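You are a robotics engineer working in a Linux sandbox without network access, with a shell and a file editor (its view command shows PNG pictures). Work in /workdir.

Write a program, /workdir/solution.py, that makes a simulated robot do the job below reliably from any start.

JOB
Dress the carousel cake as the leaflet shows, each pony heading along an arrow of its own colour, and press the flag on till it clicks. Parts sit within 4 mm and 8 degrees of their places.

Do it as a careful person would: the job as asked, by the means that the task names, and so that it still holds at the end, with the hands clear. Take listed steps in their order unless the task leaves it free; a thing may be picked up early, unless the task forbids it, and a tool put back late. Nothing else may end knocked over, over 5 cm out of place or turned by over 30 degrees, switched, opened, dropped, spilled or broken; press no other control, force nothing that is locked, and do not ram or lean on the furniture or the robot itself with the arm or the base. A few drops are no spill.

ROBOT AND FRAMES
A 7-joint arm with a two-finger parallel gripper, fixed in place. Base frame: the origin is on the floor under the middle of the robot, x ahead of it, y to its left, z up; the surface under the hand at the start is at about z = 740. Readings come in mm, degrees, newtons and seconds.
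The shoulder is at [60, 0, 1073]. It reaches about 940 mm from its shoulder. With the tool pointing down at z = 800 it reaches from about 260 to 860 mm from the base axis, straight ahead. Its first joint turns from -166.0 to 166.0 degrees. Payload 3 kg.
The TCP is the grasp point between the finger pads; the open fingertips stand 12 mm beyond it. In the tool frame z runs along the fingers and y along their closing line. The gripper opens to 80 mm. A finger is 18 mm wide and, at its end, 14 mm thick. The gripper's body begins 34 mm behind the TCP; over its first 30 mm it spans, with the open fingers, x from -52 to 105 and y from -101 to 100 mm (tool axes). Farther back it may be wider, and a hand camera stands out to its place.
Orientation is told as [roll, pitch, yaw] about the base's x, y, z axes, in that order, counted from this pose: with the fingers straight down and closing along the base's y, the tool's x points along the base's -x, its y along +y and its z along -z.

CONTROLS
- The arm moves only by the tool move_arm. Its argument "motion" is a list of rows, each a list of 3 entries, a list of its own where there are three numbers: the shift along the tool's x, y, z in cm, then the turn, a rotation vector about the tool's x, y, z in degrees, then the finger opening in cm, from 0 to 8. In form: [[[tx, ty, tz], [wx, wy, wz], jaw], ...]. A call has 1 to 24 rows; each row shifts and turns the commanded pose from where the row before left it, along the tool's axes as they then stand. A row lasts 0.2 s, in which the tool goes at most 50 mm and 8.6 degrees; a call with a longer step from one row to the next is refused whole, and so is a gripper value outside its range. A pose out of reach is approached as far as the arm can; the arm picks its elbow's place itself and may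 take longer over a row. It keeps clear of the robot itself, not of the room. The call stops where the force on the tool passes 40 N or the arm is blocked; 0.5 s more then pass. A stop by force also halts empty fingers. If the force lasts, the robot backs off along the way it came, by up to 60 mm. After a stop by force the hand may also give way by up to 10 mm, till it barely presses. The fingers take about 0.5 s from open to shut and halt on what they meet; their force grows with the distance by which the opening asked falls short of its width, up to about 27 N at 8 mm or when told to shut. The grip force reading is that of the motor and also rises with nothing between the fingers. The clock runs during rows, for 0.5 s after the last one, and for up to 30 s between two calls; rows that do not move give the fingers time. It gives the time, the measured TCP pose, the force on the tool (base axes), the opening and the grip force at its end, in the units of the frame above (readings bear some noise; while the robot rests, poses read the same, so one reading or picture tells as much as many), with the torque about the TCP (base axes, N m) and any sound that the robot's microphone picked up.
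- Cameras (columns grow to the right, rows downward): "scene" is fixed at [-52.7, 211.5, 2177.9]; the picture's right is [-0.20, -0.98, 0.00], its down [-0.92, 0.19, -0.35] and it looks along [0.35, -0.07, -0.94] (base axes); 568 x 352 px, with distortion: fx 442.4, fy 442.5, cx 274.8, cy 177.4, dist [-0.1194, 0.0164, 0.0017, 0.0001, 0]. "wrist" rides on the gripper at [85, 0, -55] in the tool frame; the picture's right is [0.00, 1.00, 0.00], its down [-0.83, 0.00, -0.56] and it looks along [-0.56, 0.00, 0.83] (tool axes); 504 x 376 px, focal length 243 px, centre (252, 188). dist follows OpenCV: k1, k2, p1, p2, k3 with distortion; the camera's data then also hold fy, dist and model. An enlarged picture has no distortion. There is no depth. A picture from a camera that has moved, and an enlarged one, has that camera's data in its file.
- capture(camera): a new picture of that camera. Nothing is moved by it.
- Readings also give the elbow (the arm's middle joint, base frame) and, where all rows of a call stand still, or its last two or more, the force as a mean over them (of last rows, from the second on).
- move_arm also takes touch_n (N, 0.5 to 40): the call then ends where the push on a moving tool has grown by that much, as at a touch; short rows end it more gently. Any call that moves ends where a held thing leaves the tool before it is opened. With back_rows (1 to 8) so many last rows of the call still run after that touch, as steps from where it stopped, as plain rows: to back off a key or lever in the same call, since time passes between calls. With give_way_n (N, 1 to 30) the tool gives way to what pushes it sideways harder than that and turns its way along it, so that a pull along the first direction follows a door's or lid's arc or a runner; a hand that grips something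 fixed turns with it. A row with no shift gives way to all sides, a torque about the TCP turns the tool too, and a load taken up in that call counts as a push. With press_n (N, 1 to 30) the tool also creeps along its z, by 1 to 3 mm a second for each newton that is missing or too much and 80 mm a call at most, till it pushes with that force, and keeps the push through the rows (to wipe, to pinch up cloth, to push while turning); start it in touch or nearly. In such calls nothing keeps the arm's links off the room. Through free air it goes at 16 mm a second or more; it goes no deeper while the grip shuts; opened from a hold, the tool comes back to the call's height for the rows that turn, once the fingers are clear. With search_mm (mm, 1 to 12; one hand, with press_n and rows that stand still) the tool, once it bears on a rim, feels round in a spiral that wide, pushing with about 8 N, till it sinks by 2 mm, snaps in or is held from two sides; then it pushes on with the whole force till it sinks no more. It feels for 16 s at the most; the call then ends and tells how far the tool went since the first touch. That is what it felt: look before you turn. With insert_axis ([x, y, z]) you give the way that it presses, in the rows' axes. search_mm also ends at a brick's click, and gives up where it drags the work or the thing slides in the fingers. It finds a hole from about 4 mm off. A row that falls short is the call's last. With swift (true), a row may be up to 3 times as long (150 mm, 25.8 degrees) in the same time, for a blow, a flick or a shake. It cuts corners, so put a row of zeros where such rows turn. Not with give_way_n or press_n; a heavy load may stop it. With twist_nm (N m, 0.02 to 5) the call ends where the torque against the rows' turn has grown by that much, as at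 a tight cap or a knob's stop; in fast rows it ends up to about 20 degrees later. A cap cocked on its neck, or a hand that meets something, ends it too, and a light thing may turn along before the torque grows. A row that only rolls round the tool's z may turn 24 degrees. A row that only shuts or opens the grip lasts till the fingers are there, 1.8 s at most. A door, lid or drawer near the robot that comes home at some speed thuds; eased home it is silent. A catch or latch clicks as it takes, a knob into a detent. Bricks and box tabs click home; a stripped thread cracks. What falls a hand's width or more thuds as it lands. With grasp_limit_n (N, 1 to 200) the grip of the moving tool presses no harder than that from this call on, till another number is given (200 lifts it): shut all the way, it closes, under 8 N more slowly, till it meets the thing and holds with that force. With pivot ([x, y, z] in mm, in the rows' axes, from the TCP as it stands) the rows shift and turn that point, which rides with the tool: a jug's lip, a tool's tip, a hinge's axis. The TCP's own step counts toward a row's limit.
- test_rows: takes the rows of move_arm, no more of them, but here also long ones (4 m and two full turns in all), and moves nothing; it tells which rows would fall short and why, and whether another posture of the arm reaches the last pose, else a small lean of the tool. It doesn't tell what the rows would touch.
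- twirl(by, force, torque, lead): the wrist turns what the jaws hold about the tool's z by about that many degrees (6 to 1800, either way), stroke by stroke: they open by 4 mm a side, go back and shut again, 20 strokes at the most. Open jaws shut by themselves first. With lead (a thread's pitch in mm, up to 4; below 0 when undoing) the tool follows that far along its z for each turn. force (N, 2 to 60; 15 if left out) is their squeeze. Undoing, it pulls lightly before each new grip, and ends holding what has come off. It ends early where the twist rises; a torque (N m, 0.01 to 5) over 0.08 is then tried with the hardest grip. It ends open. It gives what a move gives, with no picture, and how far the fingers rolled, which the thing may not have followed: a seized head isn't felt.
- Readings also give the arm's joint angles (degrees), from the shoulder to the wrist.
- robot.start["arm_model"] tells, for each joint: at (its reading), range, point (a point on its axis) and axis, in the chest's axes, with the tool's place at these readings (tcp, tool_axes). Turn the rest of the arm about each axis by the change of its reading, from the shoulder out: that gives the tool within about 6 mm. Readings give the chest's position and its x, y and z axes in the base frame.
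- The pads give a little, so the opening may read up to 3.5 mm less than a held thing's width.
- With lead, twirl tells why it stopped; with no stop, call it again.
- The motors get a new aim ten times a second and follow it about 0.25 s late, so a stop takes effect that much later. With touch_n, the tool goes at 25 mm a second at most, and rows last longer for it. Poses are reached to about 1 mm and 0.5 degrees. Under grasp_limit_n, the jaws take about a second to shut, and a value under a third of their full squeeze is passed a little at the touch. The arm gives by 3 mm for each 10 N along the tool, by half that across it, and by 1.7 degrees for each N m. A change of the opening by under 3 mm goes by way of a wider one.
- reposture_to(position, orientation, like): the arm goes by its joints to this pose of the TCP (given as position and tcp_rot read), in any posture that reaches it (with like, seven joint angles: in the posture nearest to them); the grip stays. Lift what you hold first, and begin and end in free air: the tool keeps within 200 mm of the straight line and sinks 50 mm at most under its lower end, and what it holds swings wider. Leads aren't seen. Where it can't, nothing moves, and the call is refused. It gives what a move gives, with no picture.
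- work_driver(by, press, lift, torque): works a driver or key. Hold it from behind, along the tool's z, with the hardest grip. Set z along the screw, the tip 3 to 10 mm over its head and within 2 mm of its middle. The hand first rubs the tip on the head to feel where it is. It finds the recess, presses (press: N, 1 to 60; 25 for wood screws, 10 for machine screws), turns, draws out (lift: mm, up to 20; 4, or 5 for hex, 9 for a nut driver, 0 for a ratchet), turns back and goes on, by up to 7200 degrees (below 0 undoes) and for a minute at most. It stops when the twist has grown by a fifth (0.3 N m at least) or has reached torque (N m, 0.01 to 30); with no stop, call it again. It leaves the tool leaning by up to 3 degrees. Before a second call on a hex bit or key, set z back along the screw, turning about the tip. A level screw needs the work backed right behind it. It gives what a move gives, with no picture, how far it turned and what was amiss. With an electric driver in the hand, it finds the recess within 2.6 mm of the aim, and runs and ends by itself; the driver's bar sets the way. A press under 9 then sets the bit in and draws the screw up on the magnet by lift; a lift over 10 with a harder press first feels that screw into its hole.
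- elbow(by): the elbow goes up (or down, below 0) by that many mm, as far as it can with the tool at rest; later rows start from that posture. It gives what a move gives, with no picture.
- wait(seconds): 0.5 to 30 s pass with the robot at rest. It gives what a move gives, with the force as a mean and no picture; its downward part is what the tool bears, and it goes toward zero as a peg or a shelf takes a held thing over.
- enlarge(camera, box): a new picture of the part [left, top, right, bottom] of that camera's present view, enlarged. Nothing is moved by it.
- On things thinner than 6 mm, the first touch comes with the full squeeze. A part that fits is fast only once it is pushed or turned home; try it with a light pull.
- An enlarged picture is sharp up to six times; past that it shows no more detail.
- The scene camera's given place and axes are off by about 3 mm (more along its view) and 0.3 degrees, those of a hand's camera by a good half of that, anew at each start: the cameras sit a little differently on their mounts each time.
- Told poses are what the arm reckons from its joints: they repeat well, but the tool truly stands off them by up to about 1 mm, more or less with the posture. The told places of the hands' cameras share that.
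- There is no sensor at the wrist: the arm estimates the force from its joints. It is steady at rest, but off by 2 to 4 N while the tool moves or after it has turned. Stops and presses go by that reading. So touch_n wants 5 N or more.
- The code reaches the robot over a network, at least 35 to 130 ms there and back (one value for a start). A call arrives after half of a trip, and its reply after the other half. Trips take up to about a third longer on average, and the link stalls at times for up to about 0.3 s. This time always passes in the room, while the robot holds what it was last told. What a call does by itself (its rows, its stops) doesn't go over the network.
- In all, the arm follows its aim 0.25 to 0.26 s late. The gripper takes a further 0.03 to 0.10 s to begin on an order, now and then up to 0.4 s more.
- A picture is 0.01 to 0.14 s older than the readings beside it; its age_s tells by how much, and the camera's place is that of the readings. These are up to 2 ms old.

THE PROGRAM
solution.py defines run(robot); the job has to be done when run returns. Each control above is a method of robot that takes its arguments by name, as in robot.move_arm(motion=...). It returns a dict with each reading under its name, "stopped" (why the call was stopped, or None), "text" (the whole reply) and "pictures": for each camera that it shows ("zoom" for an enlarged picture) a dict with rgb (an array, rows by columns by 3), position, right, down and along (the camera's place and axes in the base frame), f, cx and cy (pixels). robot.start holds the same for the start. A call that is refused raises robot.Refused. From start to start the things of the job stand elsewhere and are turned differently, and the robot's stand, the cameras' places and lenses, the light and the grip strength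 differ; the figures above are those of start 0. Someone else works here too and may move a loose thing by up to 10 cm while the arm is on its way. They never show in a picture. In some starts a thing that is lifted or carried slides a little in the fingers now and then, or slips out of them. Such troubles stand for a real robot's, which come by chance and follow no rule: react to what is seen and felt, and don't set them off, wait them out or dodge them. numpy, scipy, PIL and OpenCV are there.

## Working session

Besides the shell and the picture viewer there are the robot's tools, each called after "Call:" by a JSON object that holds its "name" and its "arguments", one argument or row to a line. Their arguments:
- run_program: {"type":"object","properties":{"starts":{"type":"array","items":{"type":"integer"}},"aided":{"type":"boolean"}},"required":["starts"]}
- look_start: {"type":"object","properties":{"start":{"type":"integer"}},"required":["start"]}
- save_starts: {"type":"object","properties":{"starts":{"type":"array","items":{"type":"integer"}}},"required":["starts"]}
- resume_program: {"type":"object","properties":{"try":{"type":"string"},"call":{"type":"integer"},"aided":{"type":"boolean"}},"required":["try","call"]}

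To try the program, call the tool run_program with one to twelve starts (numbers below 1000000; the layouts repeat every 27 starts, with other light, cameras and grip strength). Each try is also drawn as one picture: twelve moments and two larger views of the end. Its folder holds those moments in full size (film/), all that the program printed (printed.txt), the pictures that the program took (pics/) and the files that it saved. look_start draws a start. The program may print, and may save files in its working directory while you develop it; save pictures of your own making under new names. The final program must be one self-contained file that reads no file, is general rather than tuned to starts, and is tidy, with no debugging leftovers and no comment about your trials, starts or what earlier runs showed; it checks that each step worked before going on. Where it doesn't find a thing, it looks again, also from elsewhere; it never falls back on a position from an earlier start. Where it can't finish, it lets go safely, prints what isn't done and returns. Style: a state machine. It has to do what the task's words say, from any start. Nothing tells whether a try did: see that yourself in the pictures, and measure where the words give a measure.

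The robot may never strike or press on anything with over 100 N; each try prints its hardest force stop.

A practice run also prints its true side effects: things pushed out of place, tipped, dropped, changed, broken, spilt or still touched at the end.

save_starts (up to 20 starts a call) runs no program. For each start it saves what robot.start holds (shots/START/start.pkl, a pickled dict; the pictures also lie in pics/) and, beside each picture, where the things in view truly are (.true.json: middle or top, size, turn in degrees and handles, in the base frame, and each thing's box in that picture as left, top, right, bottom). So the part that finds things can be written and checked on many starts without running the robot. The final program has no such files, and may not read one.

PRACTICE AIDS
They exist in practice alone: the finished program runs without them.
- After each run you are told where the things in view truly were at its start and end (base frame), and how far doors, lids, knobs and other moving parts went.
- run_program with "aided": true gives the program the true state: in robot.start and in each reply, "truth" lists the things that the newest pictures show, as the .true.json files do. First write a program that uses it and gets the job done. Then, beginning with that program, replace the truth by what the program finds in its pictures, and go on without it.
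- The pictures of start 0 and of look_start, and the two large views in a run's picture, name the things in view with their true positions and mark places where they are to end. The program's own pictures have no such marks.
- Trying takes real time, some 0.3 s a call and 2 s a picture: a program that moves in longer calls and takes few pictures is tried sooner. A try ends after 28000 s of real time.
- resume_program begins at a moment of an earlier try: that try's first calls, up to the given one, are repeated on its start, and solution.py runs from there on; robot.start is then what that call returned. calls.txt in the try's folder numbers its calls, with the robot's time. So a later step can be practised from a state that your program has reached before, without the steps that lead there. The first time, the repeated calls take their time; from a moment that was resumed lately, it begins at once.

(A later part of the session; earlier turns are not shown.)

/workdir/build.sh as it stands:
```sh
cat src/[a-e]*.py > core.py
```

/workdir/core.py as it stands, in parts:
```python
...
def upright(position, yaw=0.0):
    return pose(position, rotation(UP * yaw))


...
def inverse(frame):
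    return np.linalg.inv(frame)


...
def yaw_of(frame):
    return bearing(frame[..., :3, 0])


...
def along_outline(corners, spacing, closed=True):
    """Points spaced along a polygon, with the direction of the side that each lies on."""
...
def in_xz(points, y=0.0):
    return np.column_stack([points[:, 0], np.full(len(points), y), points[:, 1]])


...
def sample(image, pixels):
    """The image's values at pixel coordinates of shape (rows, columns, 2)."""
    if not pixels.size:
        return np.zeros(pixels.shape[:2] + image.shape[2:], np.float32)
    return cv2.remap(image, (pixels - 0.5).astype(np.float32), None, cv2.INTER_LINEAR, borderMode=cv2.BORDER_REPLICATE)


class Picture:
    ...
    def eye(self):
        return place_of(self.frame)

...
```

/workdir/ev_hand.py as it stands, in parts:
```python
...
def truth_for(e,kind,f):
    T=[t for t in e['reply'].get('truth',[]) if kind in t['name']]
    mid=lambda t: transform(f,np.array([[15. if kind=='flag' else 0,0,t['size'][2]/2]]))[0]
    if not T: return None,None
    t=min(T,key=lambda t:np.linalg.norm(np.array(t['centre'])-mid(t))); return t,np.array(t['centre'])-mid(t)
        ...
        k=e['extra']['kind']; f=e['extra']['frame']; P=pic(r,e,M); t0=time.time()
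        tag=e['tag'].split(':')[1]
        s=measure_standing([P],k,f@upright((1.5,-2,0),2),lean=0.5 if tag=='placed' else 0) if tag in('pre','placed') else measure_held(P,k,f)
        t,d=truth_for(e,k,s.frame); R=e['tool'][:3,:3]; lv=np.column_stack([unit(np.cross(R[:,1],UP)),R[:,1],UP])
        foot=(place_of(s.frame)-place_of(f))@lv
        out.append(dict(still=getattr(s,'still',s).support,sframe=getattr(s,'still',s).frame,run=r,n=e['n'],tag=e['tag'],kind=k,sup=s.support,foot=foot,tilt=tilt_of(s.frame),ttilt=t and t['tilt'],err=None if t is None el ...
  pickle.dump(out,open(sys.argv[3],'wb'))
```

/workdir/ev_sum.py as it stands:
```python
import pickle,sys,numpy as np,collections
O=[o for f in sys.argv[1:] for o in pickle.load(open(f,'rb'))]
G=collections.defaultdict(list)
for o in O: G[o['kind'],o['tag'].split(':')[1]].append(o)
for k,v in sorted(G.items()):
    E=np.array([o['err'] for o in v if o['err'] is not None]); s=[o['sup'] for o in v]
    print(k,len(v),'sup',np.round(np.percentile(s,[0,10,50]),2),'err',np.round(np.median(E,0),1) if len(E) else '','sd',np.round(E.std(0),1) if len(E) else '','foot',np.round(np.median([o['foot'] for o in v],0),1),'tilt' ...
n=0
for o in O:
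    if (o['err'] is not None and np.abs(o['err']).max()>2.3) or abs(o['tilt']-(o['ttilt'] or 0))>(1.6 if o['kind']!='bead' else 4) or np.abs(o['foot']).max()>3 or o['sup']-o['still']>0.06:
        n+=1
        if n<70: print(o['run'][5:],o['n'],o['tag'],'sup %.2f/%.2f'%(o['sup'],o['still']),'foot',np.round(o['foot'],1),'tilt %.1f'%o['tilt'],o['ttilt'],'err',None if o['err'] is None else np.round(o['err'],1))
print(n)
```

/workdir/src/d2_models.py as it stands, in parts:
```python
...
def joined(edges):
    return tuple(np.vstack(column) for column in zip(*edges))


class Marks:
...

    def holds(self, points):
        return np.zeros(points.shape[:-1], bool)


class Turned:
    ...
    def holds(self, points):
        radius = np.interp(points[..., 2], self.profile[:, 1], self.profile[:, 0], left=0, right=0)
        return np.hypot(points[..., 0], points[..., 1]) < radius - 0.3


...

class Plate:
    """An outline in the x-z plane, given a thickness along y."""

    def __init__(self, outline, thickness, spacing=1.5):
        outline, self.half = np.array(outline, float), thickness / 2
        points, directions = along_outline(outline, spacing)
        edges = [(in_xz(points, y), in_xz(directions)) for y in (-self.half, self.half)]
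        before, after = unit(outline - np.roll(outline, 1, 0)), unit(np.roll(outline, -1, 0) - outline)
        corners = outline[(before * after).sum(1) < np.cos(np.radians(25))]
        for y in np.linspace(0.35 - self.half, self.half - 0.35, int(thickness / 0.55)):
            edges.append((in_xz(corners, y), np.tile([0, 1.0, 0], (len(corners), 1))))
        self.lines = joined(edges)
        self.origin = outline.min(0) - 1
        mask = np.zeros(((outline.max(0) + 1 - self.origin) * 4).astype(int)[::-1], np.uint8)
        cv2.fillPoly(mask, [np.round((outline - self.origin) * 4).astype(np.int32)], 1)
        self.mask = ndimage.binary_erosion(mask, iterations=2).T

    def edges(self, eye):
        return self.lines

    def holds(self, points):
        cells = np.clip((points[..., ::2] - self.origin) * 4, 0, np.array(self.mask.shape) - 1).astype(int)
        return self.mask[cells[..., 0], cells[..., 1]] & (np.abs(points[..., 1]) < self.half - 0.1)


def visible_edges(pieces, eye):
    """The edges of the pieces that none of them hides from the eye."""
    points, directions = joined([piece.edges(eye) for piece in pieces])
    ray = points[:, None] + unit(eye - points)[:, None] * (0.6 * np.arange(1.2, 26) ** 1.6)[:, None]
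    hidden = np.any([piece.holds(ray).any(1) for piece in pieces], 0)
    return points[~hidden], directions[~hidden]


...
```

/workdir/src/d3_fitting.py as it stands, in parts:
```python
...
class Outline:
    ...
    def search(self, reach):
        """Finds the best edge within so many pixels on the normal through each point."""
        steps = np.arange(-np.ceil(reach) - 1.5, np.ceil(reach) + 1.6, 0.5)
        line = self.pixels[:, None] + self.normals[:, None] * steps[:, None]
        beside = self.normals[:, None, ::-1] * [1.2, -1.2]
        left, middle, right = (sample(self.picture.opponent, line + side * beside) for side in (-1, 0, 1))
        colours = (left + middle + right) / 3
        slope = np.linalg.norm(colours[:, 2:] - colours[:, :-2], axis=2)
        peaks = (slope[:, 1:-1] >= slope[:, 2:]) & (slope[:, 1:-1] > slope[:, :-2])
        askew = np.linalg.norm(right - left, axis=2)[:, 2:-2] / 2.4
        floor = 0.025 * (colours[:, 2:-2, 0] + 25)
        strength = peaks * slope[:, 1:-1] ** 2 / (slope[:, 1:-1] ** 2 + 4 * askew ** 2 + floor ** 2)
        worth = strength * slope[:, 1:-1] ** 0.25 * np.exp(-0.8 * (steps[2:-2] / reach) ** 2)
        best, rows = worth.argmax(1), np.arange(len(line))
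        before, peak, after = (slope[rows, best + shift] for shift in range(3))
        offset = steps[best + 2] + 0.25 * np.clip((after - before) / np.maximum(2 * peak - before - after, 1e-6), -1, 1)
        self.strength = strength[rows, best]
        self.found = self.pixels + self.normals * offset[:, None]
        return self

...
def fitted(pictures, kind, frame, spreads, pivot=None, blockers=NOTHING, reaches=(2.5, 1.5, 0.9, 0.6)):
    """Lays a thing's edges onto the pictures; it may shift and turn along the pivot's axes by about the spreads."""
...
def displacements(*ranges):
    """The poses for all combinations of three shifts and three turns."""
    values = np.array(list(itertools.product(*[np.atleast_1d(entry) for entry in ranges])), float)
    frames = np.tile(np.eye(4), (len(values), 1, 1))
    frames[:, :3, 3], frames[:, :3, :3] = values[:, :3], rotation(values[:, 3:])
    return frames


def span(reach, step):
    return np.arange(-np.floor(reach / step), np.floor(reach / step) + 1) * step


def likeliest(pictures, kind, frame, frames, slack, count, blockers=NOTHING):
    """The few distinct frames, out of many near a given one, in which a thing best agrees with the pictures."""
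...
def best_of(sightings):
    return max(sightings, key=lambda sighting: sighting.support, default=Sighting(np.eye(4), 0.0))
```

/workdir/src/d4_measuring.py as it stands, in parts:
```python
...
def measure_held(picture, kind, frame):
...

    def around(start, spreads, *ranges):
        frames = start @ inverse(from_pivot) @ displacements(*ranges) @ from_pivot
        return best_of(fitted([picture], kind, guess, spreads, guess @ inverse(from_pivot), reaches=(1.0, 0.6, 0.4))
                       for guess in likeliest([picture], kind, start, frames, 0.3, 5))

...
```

View /tmp/a.png

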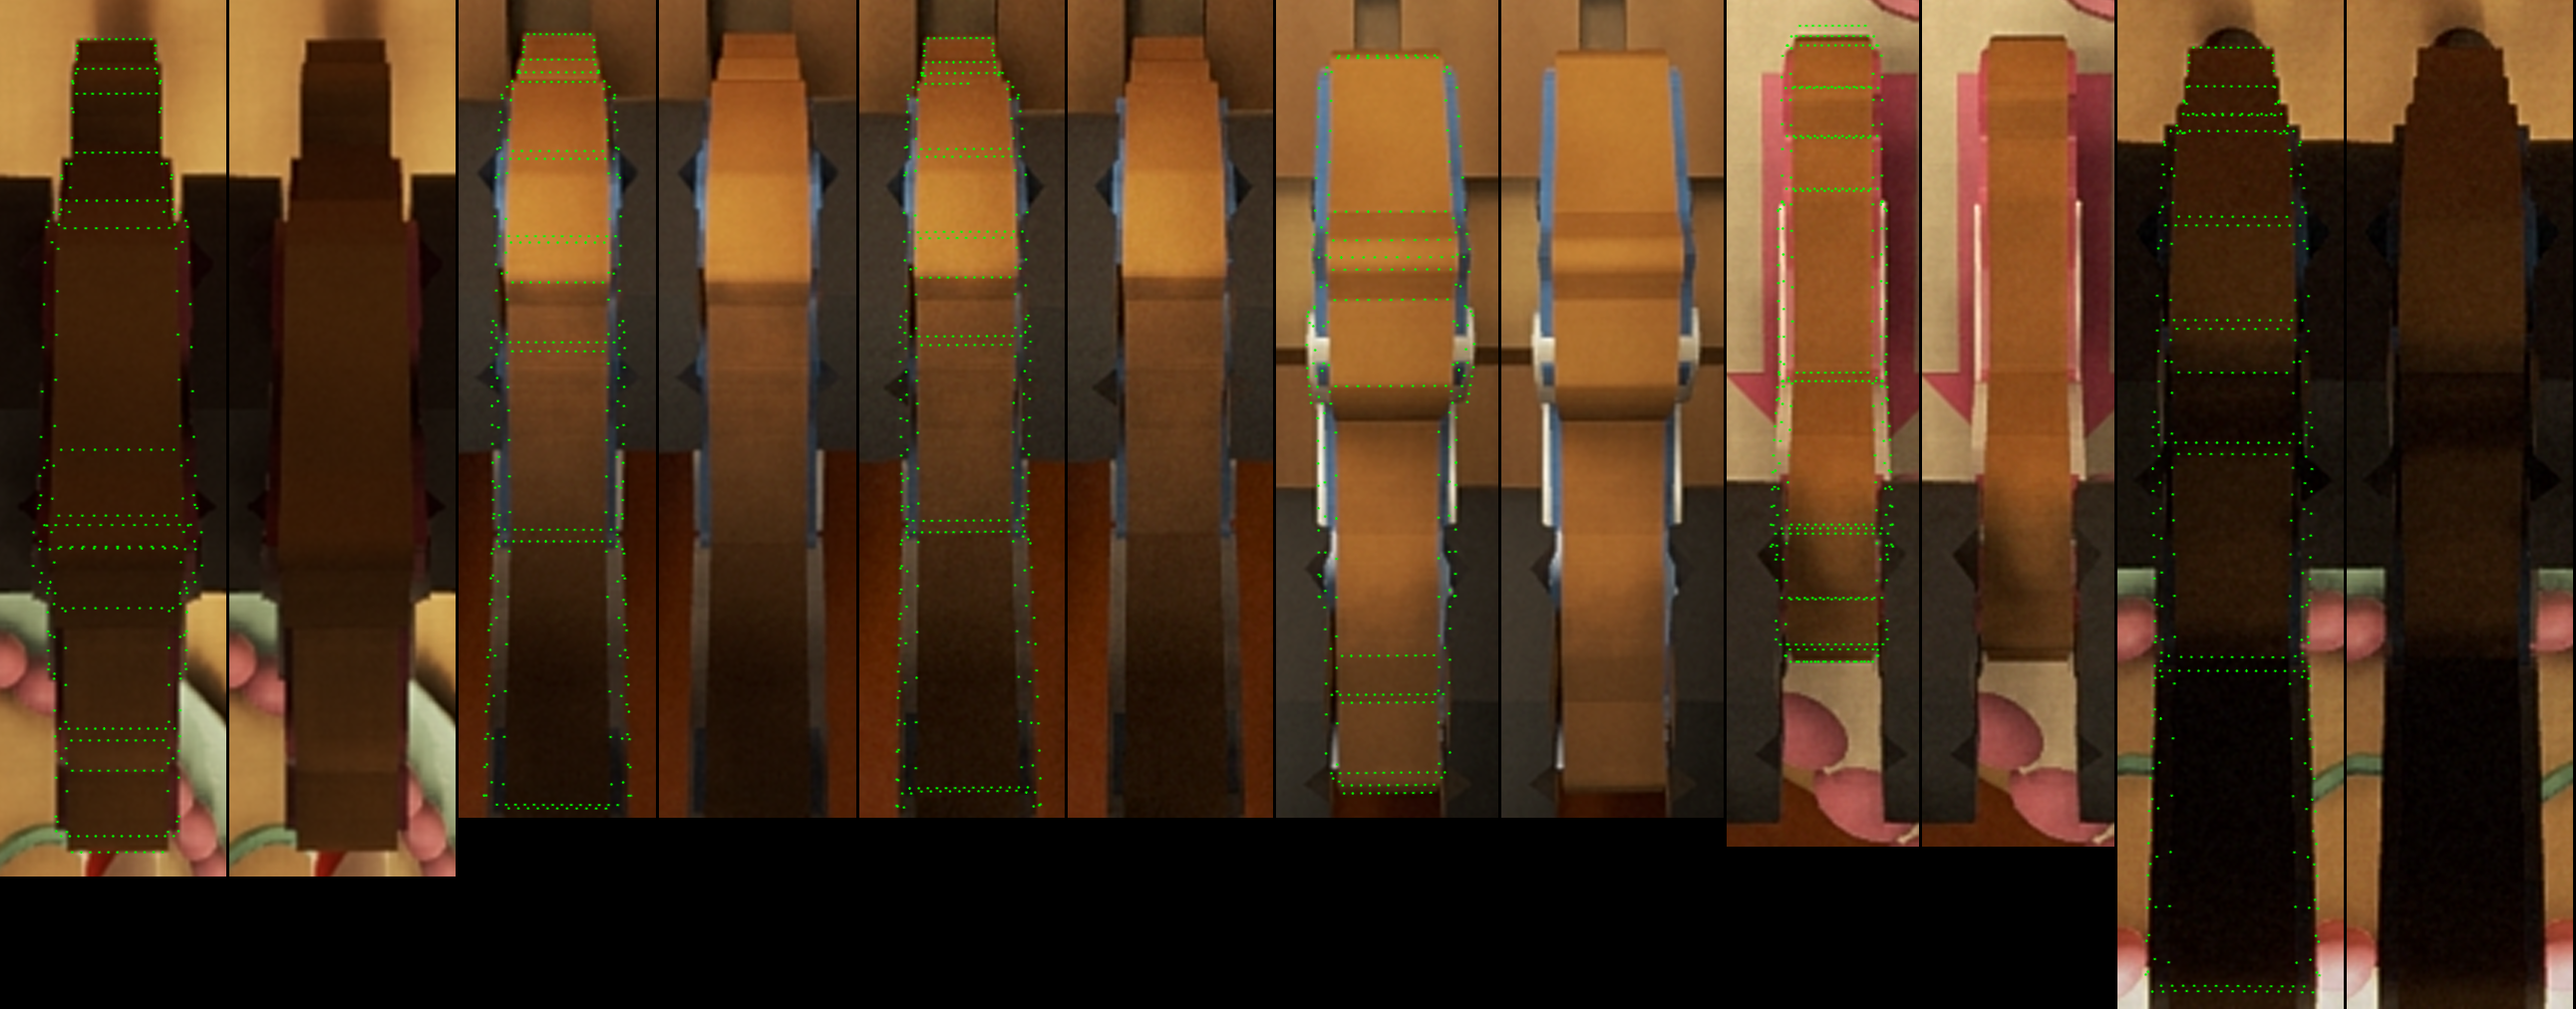

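```bash
cd /workdir; python3 - <<'E'
p='src/d2_models.py'; s=open(p).read()
i=s.index("class Plate:"); j=s.index("    def holds(self, points):\n        cells")
s=s[:i]+'''class Plate:
    """An outline in the x-z plane, given a thickness along y."""

    def __init__(self, outline, thickness, spacing=1.5):
        self.outline, self.half = np.array(outline, float), thickness / 2
        points, directions = along_outline(self.outline, spacing)
        self.faces = [(in_xz(points, y), in_xz(directions)) for y in (-self.half, self.half)]
        self.across = np.linspace(0.35 - self.half, self.half - 0.35, int(thickness / 0.55))
        self.sides = np.diff(self.outline @ [1, 1j], append=self.outline[0] @ [1, 1j])
        self.origin = self.outline.min(0) - 1
        mask = np.zeros(((self.outline.max(0) + 1 - self.origin) * 8).astype(int)[::-1], np.uint8)
        cv2.fillPoly(mask, [((self.outline - self.origin) * 8).astype(np.int32)], 1)
        self.mask = ndimage.binary_erosion(mask, iterations=2).T

    def edges(self, eye):
        facing = (((eye[::2] - self.outline) @ [1, 1j]) / self.sides).imag > 0
        sharp = np.abs(np.angle(self.sides / np.roll(self.sides, 1), deg=True)) > 25
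        corners = self.outline[sharp | (facing != np.roll(facing, 1))]
        return joined(self.faces + [(in_xz(corners, y), np.tile([0, 1.0, 0], (len(corners), 1))) for y in self.across])

'''+s[j:]
s=s.replace("(points[..., ::2] - self.origin) * 4","(points[..., ::2] - self.origin) * 8").replace("(0.6 * np.arange(1.2, 26) ** 1.6)","(0.5 * np.arange(28) ** 1.6)")
open(p,'w').write(s)
p='src/d3_fitting.py'; s=open(p).read()
s=s.replace('''        beside = self.normals[:, None, ::-1] * [1.2, -1.2]
        left, middle, right = (sample(self.picture.opponent, line + side * beside) for side in (-1, 0, 1))
        colours = (left + middle + right) / 3
''','''        beside = self.normals[:, None, ::-1] * [1.2, -1.2]
        strips = np.array([sample(self.picture.opponent, line + side * beside) for side in range(-2, 3)])
        colours = strips.mean(0)
''').replace("askew = np.linalg.norm(right - left, axis=2)[:, 2:-2] / 2.4","askew = np.linalg.norm(strips[3:].mean(0) - strips[:2].mean(0), axis=2)[:, 2:-2] / 3.6").replace("floor = 0.025 * (colours[:, 2:-2, 0] + 25)","floor = 0.02 * (colours[:, 2:-2, 0] + 20)")
open(p,'w').write(s)
p='src/d4_measuring.py'; s=open(p).read()
i=s.index("    def around(start")
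s=s[:i]+'''    def guesses(start, slack, count, *ranges):
        frames = start @ inverse(from_pivot) @ displacements(*ranges) @ from_pivot
        return likeliest([picture], kind, start, frames, slack, count)

    def settled(start, spreads):
        return fitted([picture], kind, start, spreads, start @ inverse(from_pivot), reaches=(0.9, 0.6, 0.4))

    tight, loose = (0.5, 1, 0.4, 0.5, 0.15, 1), (1.5, 1, 1.5, 0.5, tilt / 8, 2)
    still = best_of(settled(start, tight) for start in guesses(
        frame, 0.3, 4, span(1.6, 0.4), span(2.4, 0.3), span(1, 0.5), 0, 0, span(spin, 2)))
    rough = guesses(still.frame, 0.7, 8, span(6, 1), span(1, 1), np.arange(-32, 4, 1.2), 0, span(tilt, tilt / 8), 0)
    fine = (span(1.2, 0.4), span(0.8, 0.4), span(1.5, 0.5), 0, span(tilt / 6, tilt / 12), span(spin / 2, 2))
    slid = best_of(settled(start, loose) for guess in rough + [still.frame] for start in guesses(guess, 0.3, 2, *fine))
    slid.still = still
    return slid
'''
open(p,'w').write(s)
s=open('ev_hand.py').read()
s=s.replace("        tag=e['tag'].split(':')[1]\n","""        tag=e['tag'].split(':')[1]
        if k=='stick':
            t,d=truth_for(e,k,f)
            if t: f=f@upright((0,0,0),t['yaw']-yaw_of(f))
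""")
open('ev_hand.py','w').write(s)
s=open('ev_sum.py').read()
s=s.replace("o['sup']-o['still']>0.06","o['sup']-o['still']>0.08").replace("n<70","n<50")
open('ev_sum.py','w').write(s)
E
sh build.sh; cat > env.sh <<'E'
export OMP_NUM_THREADS=1 OPENBLAS_NUM_THREADS=1 MALLOC_TRIM_THRESHOLD_=1000000000 MALLOC_MMAP_THRESHOLD_=1000000000
E
. ./env.sh; time (python3 ev_hand.py '013_start1*' '(pony.|stick[789]|stick10|bead.*|flag.*):(lifted|above)' /tmp/h1.pkl & python3 ev_hand.py '01[23]_start[2-9]*' '(pony.|stick[78]|bead.*|flag.*|pole.*|canopy.*):(lifted|above)' /tmp/h2.pkl; wait); python3 ev_sum.py /tmp/h1.pkl /tmp/h2.pkl
```

```text
('bead', 'above') 14 sup [0.57 0.68 0.74] err [-0.4  0.3  0.9] sd [0.5 0.8 0.7] foot [ 0.3 -0.3 -0.5] tilt [0.7 1.3] dt 1.2
('bead', 'lifted') 15 sup [0.6  0.64 0.78] err [-0.2  0.1  0.5] sd [0.6 0.8 0.6] foot [ 0.3 -0.  -0.4] tilt [0.5 1.5] dt 1.4
('canopy', 'above') 6 sup [0.61 0.66 0.76] err [-0.   0.4  0.6] sd [0.6 0.5 0.3] foot [-0.4 -0.4 -0.8] tilt [0.3 0.5] dt 2.8
('canopy', 'lifted') 6 sup [0.71 0.72 0.79] err [0.4 0.2 0.3] sd [0.5 0.8 0.6] foot [-0.6 -0.  -0.5] tilt [0.2 0.4] dt 2.7
('flag', 'above') 3 sup [0.66 0.66 0.69] err [-0.6  1.4  1.9] sd [0. 0. 0.] foot [-0.3 -0.  -0.5] tilt [0.5 0.5] dt 3.1
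('flag', 'lifted') 3 sup [0.62 0.64 0.7 ] err [-0.7 -0.3  1. ] sd [0.3 0.1 0.8] foot [ 0.   0.1 -0.2] tilt [0.3 0.4] dt 3.2
('pole', 'above') 6 sup [0.59 0.65 0.74] err [ 0.1 -0.3  0.3] sd [0.8 0.6 0.5] foot [-0.1  0.3 -0.7] tilt [0.2 0.6] dt 1.3
('pole', 'lifted') 6 sup [0.58 0.64 0.73] err [ 0.2 -0.   0.8] sd [0.9 0.7 0.7] foot [ 0.1  0.4 -0.5] tilt [0.3 0.3] dt 1.5
('pony', 'above') 83 sup [0.46 0.5  0.58] err [-0.1  0.1  0. ] sd [0.7 0.7 0.7] foot [ 0.3 -0.  -0.1] tilt [0.6 1.2] dt 1.9
('pony', 'lifted') 83 sup [0.43 0.5  0.63] err [-0.1  0.   0. ] sd [0.8 0.7 0.6] foot [0.1 0.1 0.1] tilt [0.5 0.9] dt 1.9
('stick', 'above') 36 sup [0.57 0.59 0.64] err [0.6 0.1 0.5] sd [0.6 0.7 0.5] foot [-0.5 -0.  -0.5] tilt [0.3 0.6] dt 1.3
('stick', 'lifted') 36 sup [0.58 0.6  0.68] err [0.5 0.2 0.3] sd [0.6 0.6 0.6] foot [-0.2 -0.4 -0.4] tilt [0.3 0.5] dt 1.3
013_start1 44 bead:lifted sup 0.78/0.66 foot [ 1.  -0.5 -1.4] tilt 1.7 1 err [-0.8  0.1  2. ]
013_start1 215 pony3:above sup 0.53/0.44 foot [ 0.9 -0.5 -1.5] tilt 0.6 1 err [-0.8  1.3  0.7]
013_start1 298 stick10:lifted sup 0.60/0.50 foot [ -0.3  -1.  -18.8] tilt 0.2 0 err [0.4 1.  0.8]
013_start1 303 stick10:above sup 0.59/0.49 foot [ -0.6  -0.5 -20.2] tilt 0.4 0 err [-0.5  0.6  1.6]
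013_start10 69 pony1:above sup 0.58/0.40 foot [ 2.6  0.5 -2.1] tilt 4.4 5 err [-0.3 -0.9 -0.2]
013_start10 164 pony3:above sup 0.58/0.43 foot [ 1.6 -0.1 -3.2] tilt 3.2 4 err [ 0.8 -0.3  1.4]
013_start10 205 pony4:lifted sup 0.58/0.32 foot [  1.5  -0.1 -15.8] tilt 3.2 3 err [ 0.4  0.6 -0.8]
013_start10 211 pony4:above sup 0.52/0.28 foot [  1.6   0.4 -16.1] tilt 3.9 3 err [-0.2 -0.3 -0.4]
013_start14 374 bead:above sup 0.57/0.27 foot [-2.3  0.6  2.4] tilt 18.5 2 err [ 0.2 -0.3 -0.6]
013_start15 397 bead:lifted sup 0.70/0.30 foot [1.1 0.2 2.2] tilt 1.2 1 err [-0.5 -0.2  0.2]
013_start18 424 bead:lifted sup 0.78/0.71 foot [-3.5 -0.4 -0.6] tilt 0.0 0 err [ 0.3 -0.   0.1]
013_start19 71 bead:above sup 0.82/0.18 foot [-1.1 -0.3 -4. ] tilt 1.3 1 err [-0.7  0.4  0.6]
013_start19 165 pony3:lifted sup 0.47/0.43 foot [ 4.2 -0.4 -1.2] tilt 3.6 1 err [-1.8 -0.5  1.3]
013_start19 169 pony3:above sup 0.50/0.47 foot [-0.7 -0.4 -1.7] tilt 2.2 0 err [1.  0.1 1.1]
013_start19 233 pony2:lifted sup 0.48/0.48 foot [ 2.5  0.3 -0.6] tilt 1.6 0 err [-1.7 -0.8  1.3]
013_start19 238 pony2:above sup 0.51/0.46 foot [ 1.6  0.5 -0.1] tilt 2.1 0 err [-0.  -0.3 -0.6]
013_start19 256 pony2:lifted sup 0.50/0.41 foot [ 0.5  0.4 -2.5] tilt 2.1 4 err [ 0.1 -0.1  0.8]
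013_start19 261 pony2:above sup 0.51/0.42 foot [ 1.9  0.3 -3.1] tilt 3.0 4 err [-0.2 -0.8  0.9]
012_start2 194 pony2:lifted sup 0.46/0.45 foot [ 2.9 -0.8 -0.6] tilt 1.5 0 err [-2.4  0.9  0.5]
012_start2 295 stick7:above sup 0.64/0.63 foot [-2.  -1.4 -0.6] tilt 0.2 0 err [2.3 1.1 0.6]
012_start2 451 bead15:lifted sup 0.61/0.48 foot [-0.3 -1.6  1.6] tilt 4.4 3 err [0.5 1.5 0.3]
012_start2 456 bead15:above sup 0.66/0.49 foot [ 0.2 -1.5  1.6] tilt 0.6 3 err [ 0.2  1.9 -0. ]
013_start21 164 pony3:above sup 0.58/0.48 foot [-0.4  0.4 -1.5] tilt 1.1 1 err [ 0.4 -0.3  0.7]
013_start4 348 canopy:above sup 0.61/0.16 foot [-2.1  0.5 -6.5] tilt 0.5 1 err [-0.5 -0.7  0.6]
013_start4 367 bead:lifted sup 0.80/0.32 foot [-1.7  0.8 -2.8] tilt 0.4 0 err [-0.2 -1.1  0.1]
013_start4 372 bead:above sup 0.75/0.34 foot [-1.8  0.3 -3.5] tilt 0.1 0 err [ 0.6 -1.2 -0.5]
013_start6 43 bead:lifted sup 0.74/0.62 foot [-1.4 -0.  -0.7] tilt 1.2 1 err [0.6 0.3 1.7]
013_start6 65 pole:lifted sup 0.69/0.38 foot [  1.9   1.  -27.9] tilt 0.3 0 err [-0.8 -0.4  1.1]
013_start6 69 pole:above sup 0.70/0.42 foot [  3.3   1.  -27.3] tilt 0.9 0 err [-1.3 -0.2  0.3]
013_start6 219 pony4:above sup 0.51/0.47 foot [ 0.2 -0.3 -1.7] tilt 1.7 0 err [-0.4  0.6  2.3]
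30
real	4m26.569s
user	8m33.258s
sys	0m3.283s
```

```bash
cd /workdir; ls; ls src runs; wc -l src/*.py
```

```text
aided1.py
aided2.py
body.py
build.sh
core.py
data.py
dev.py
dev_log.py
dims.py
env.sh
ev_hand.py
ev_show.py
ev_sum.py
kin.py
lg.py
lib0.py
m1.py
m2.py
mont.py
off1.py
off2.py
off3.py
off4.py
off5.py
off6.py
off7.py
ov.py
pics
runs
shots
solution.py
src
start0
summ.py
tile.py
vis.py
runs:
002_start1
004_start5
005_start13
006_start13
007_start0
008_start11
009_start11
010_start13
011_start2
012_start2
013_start1
013_start10
013_start14
013_start15
013_start18
013_start19
013_start20
013_start21
013_start25
013_start3
013_start4
013_start6
014_start15
014_start18

src:
a_geometry.py
b_planning.py
c_arm.py
d1_pictures.py
d2_models.py
d3_fitting.py
d4_measuring.py
e1_transfers.py
  128 src/a_geometry.py
  316 src/b_planning.py
  111 src/c_arm.py
  127 src/d1_pictures.py
  162 src/d2_models.py
  142 src/d3_fitting.py
   45 src/d4_measuring.py
  164 src/e1_transfers.py
 1195 total
```

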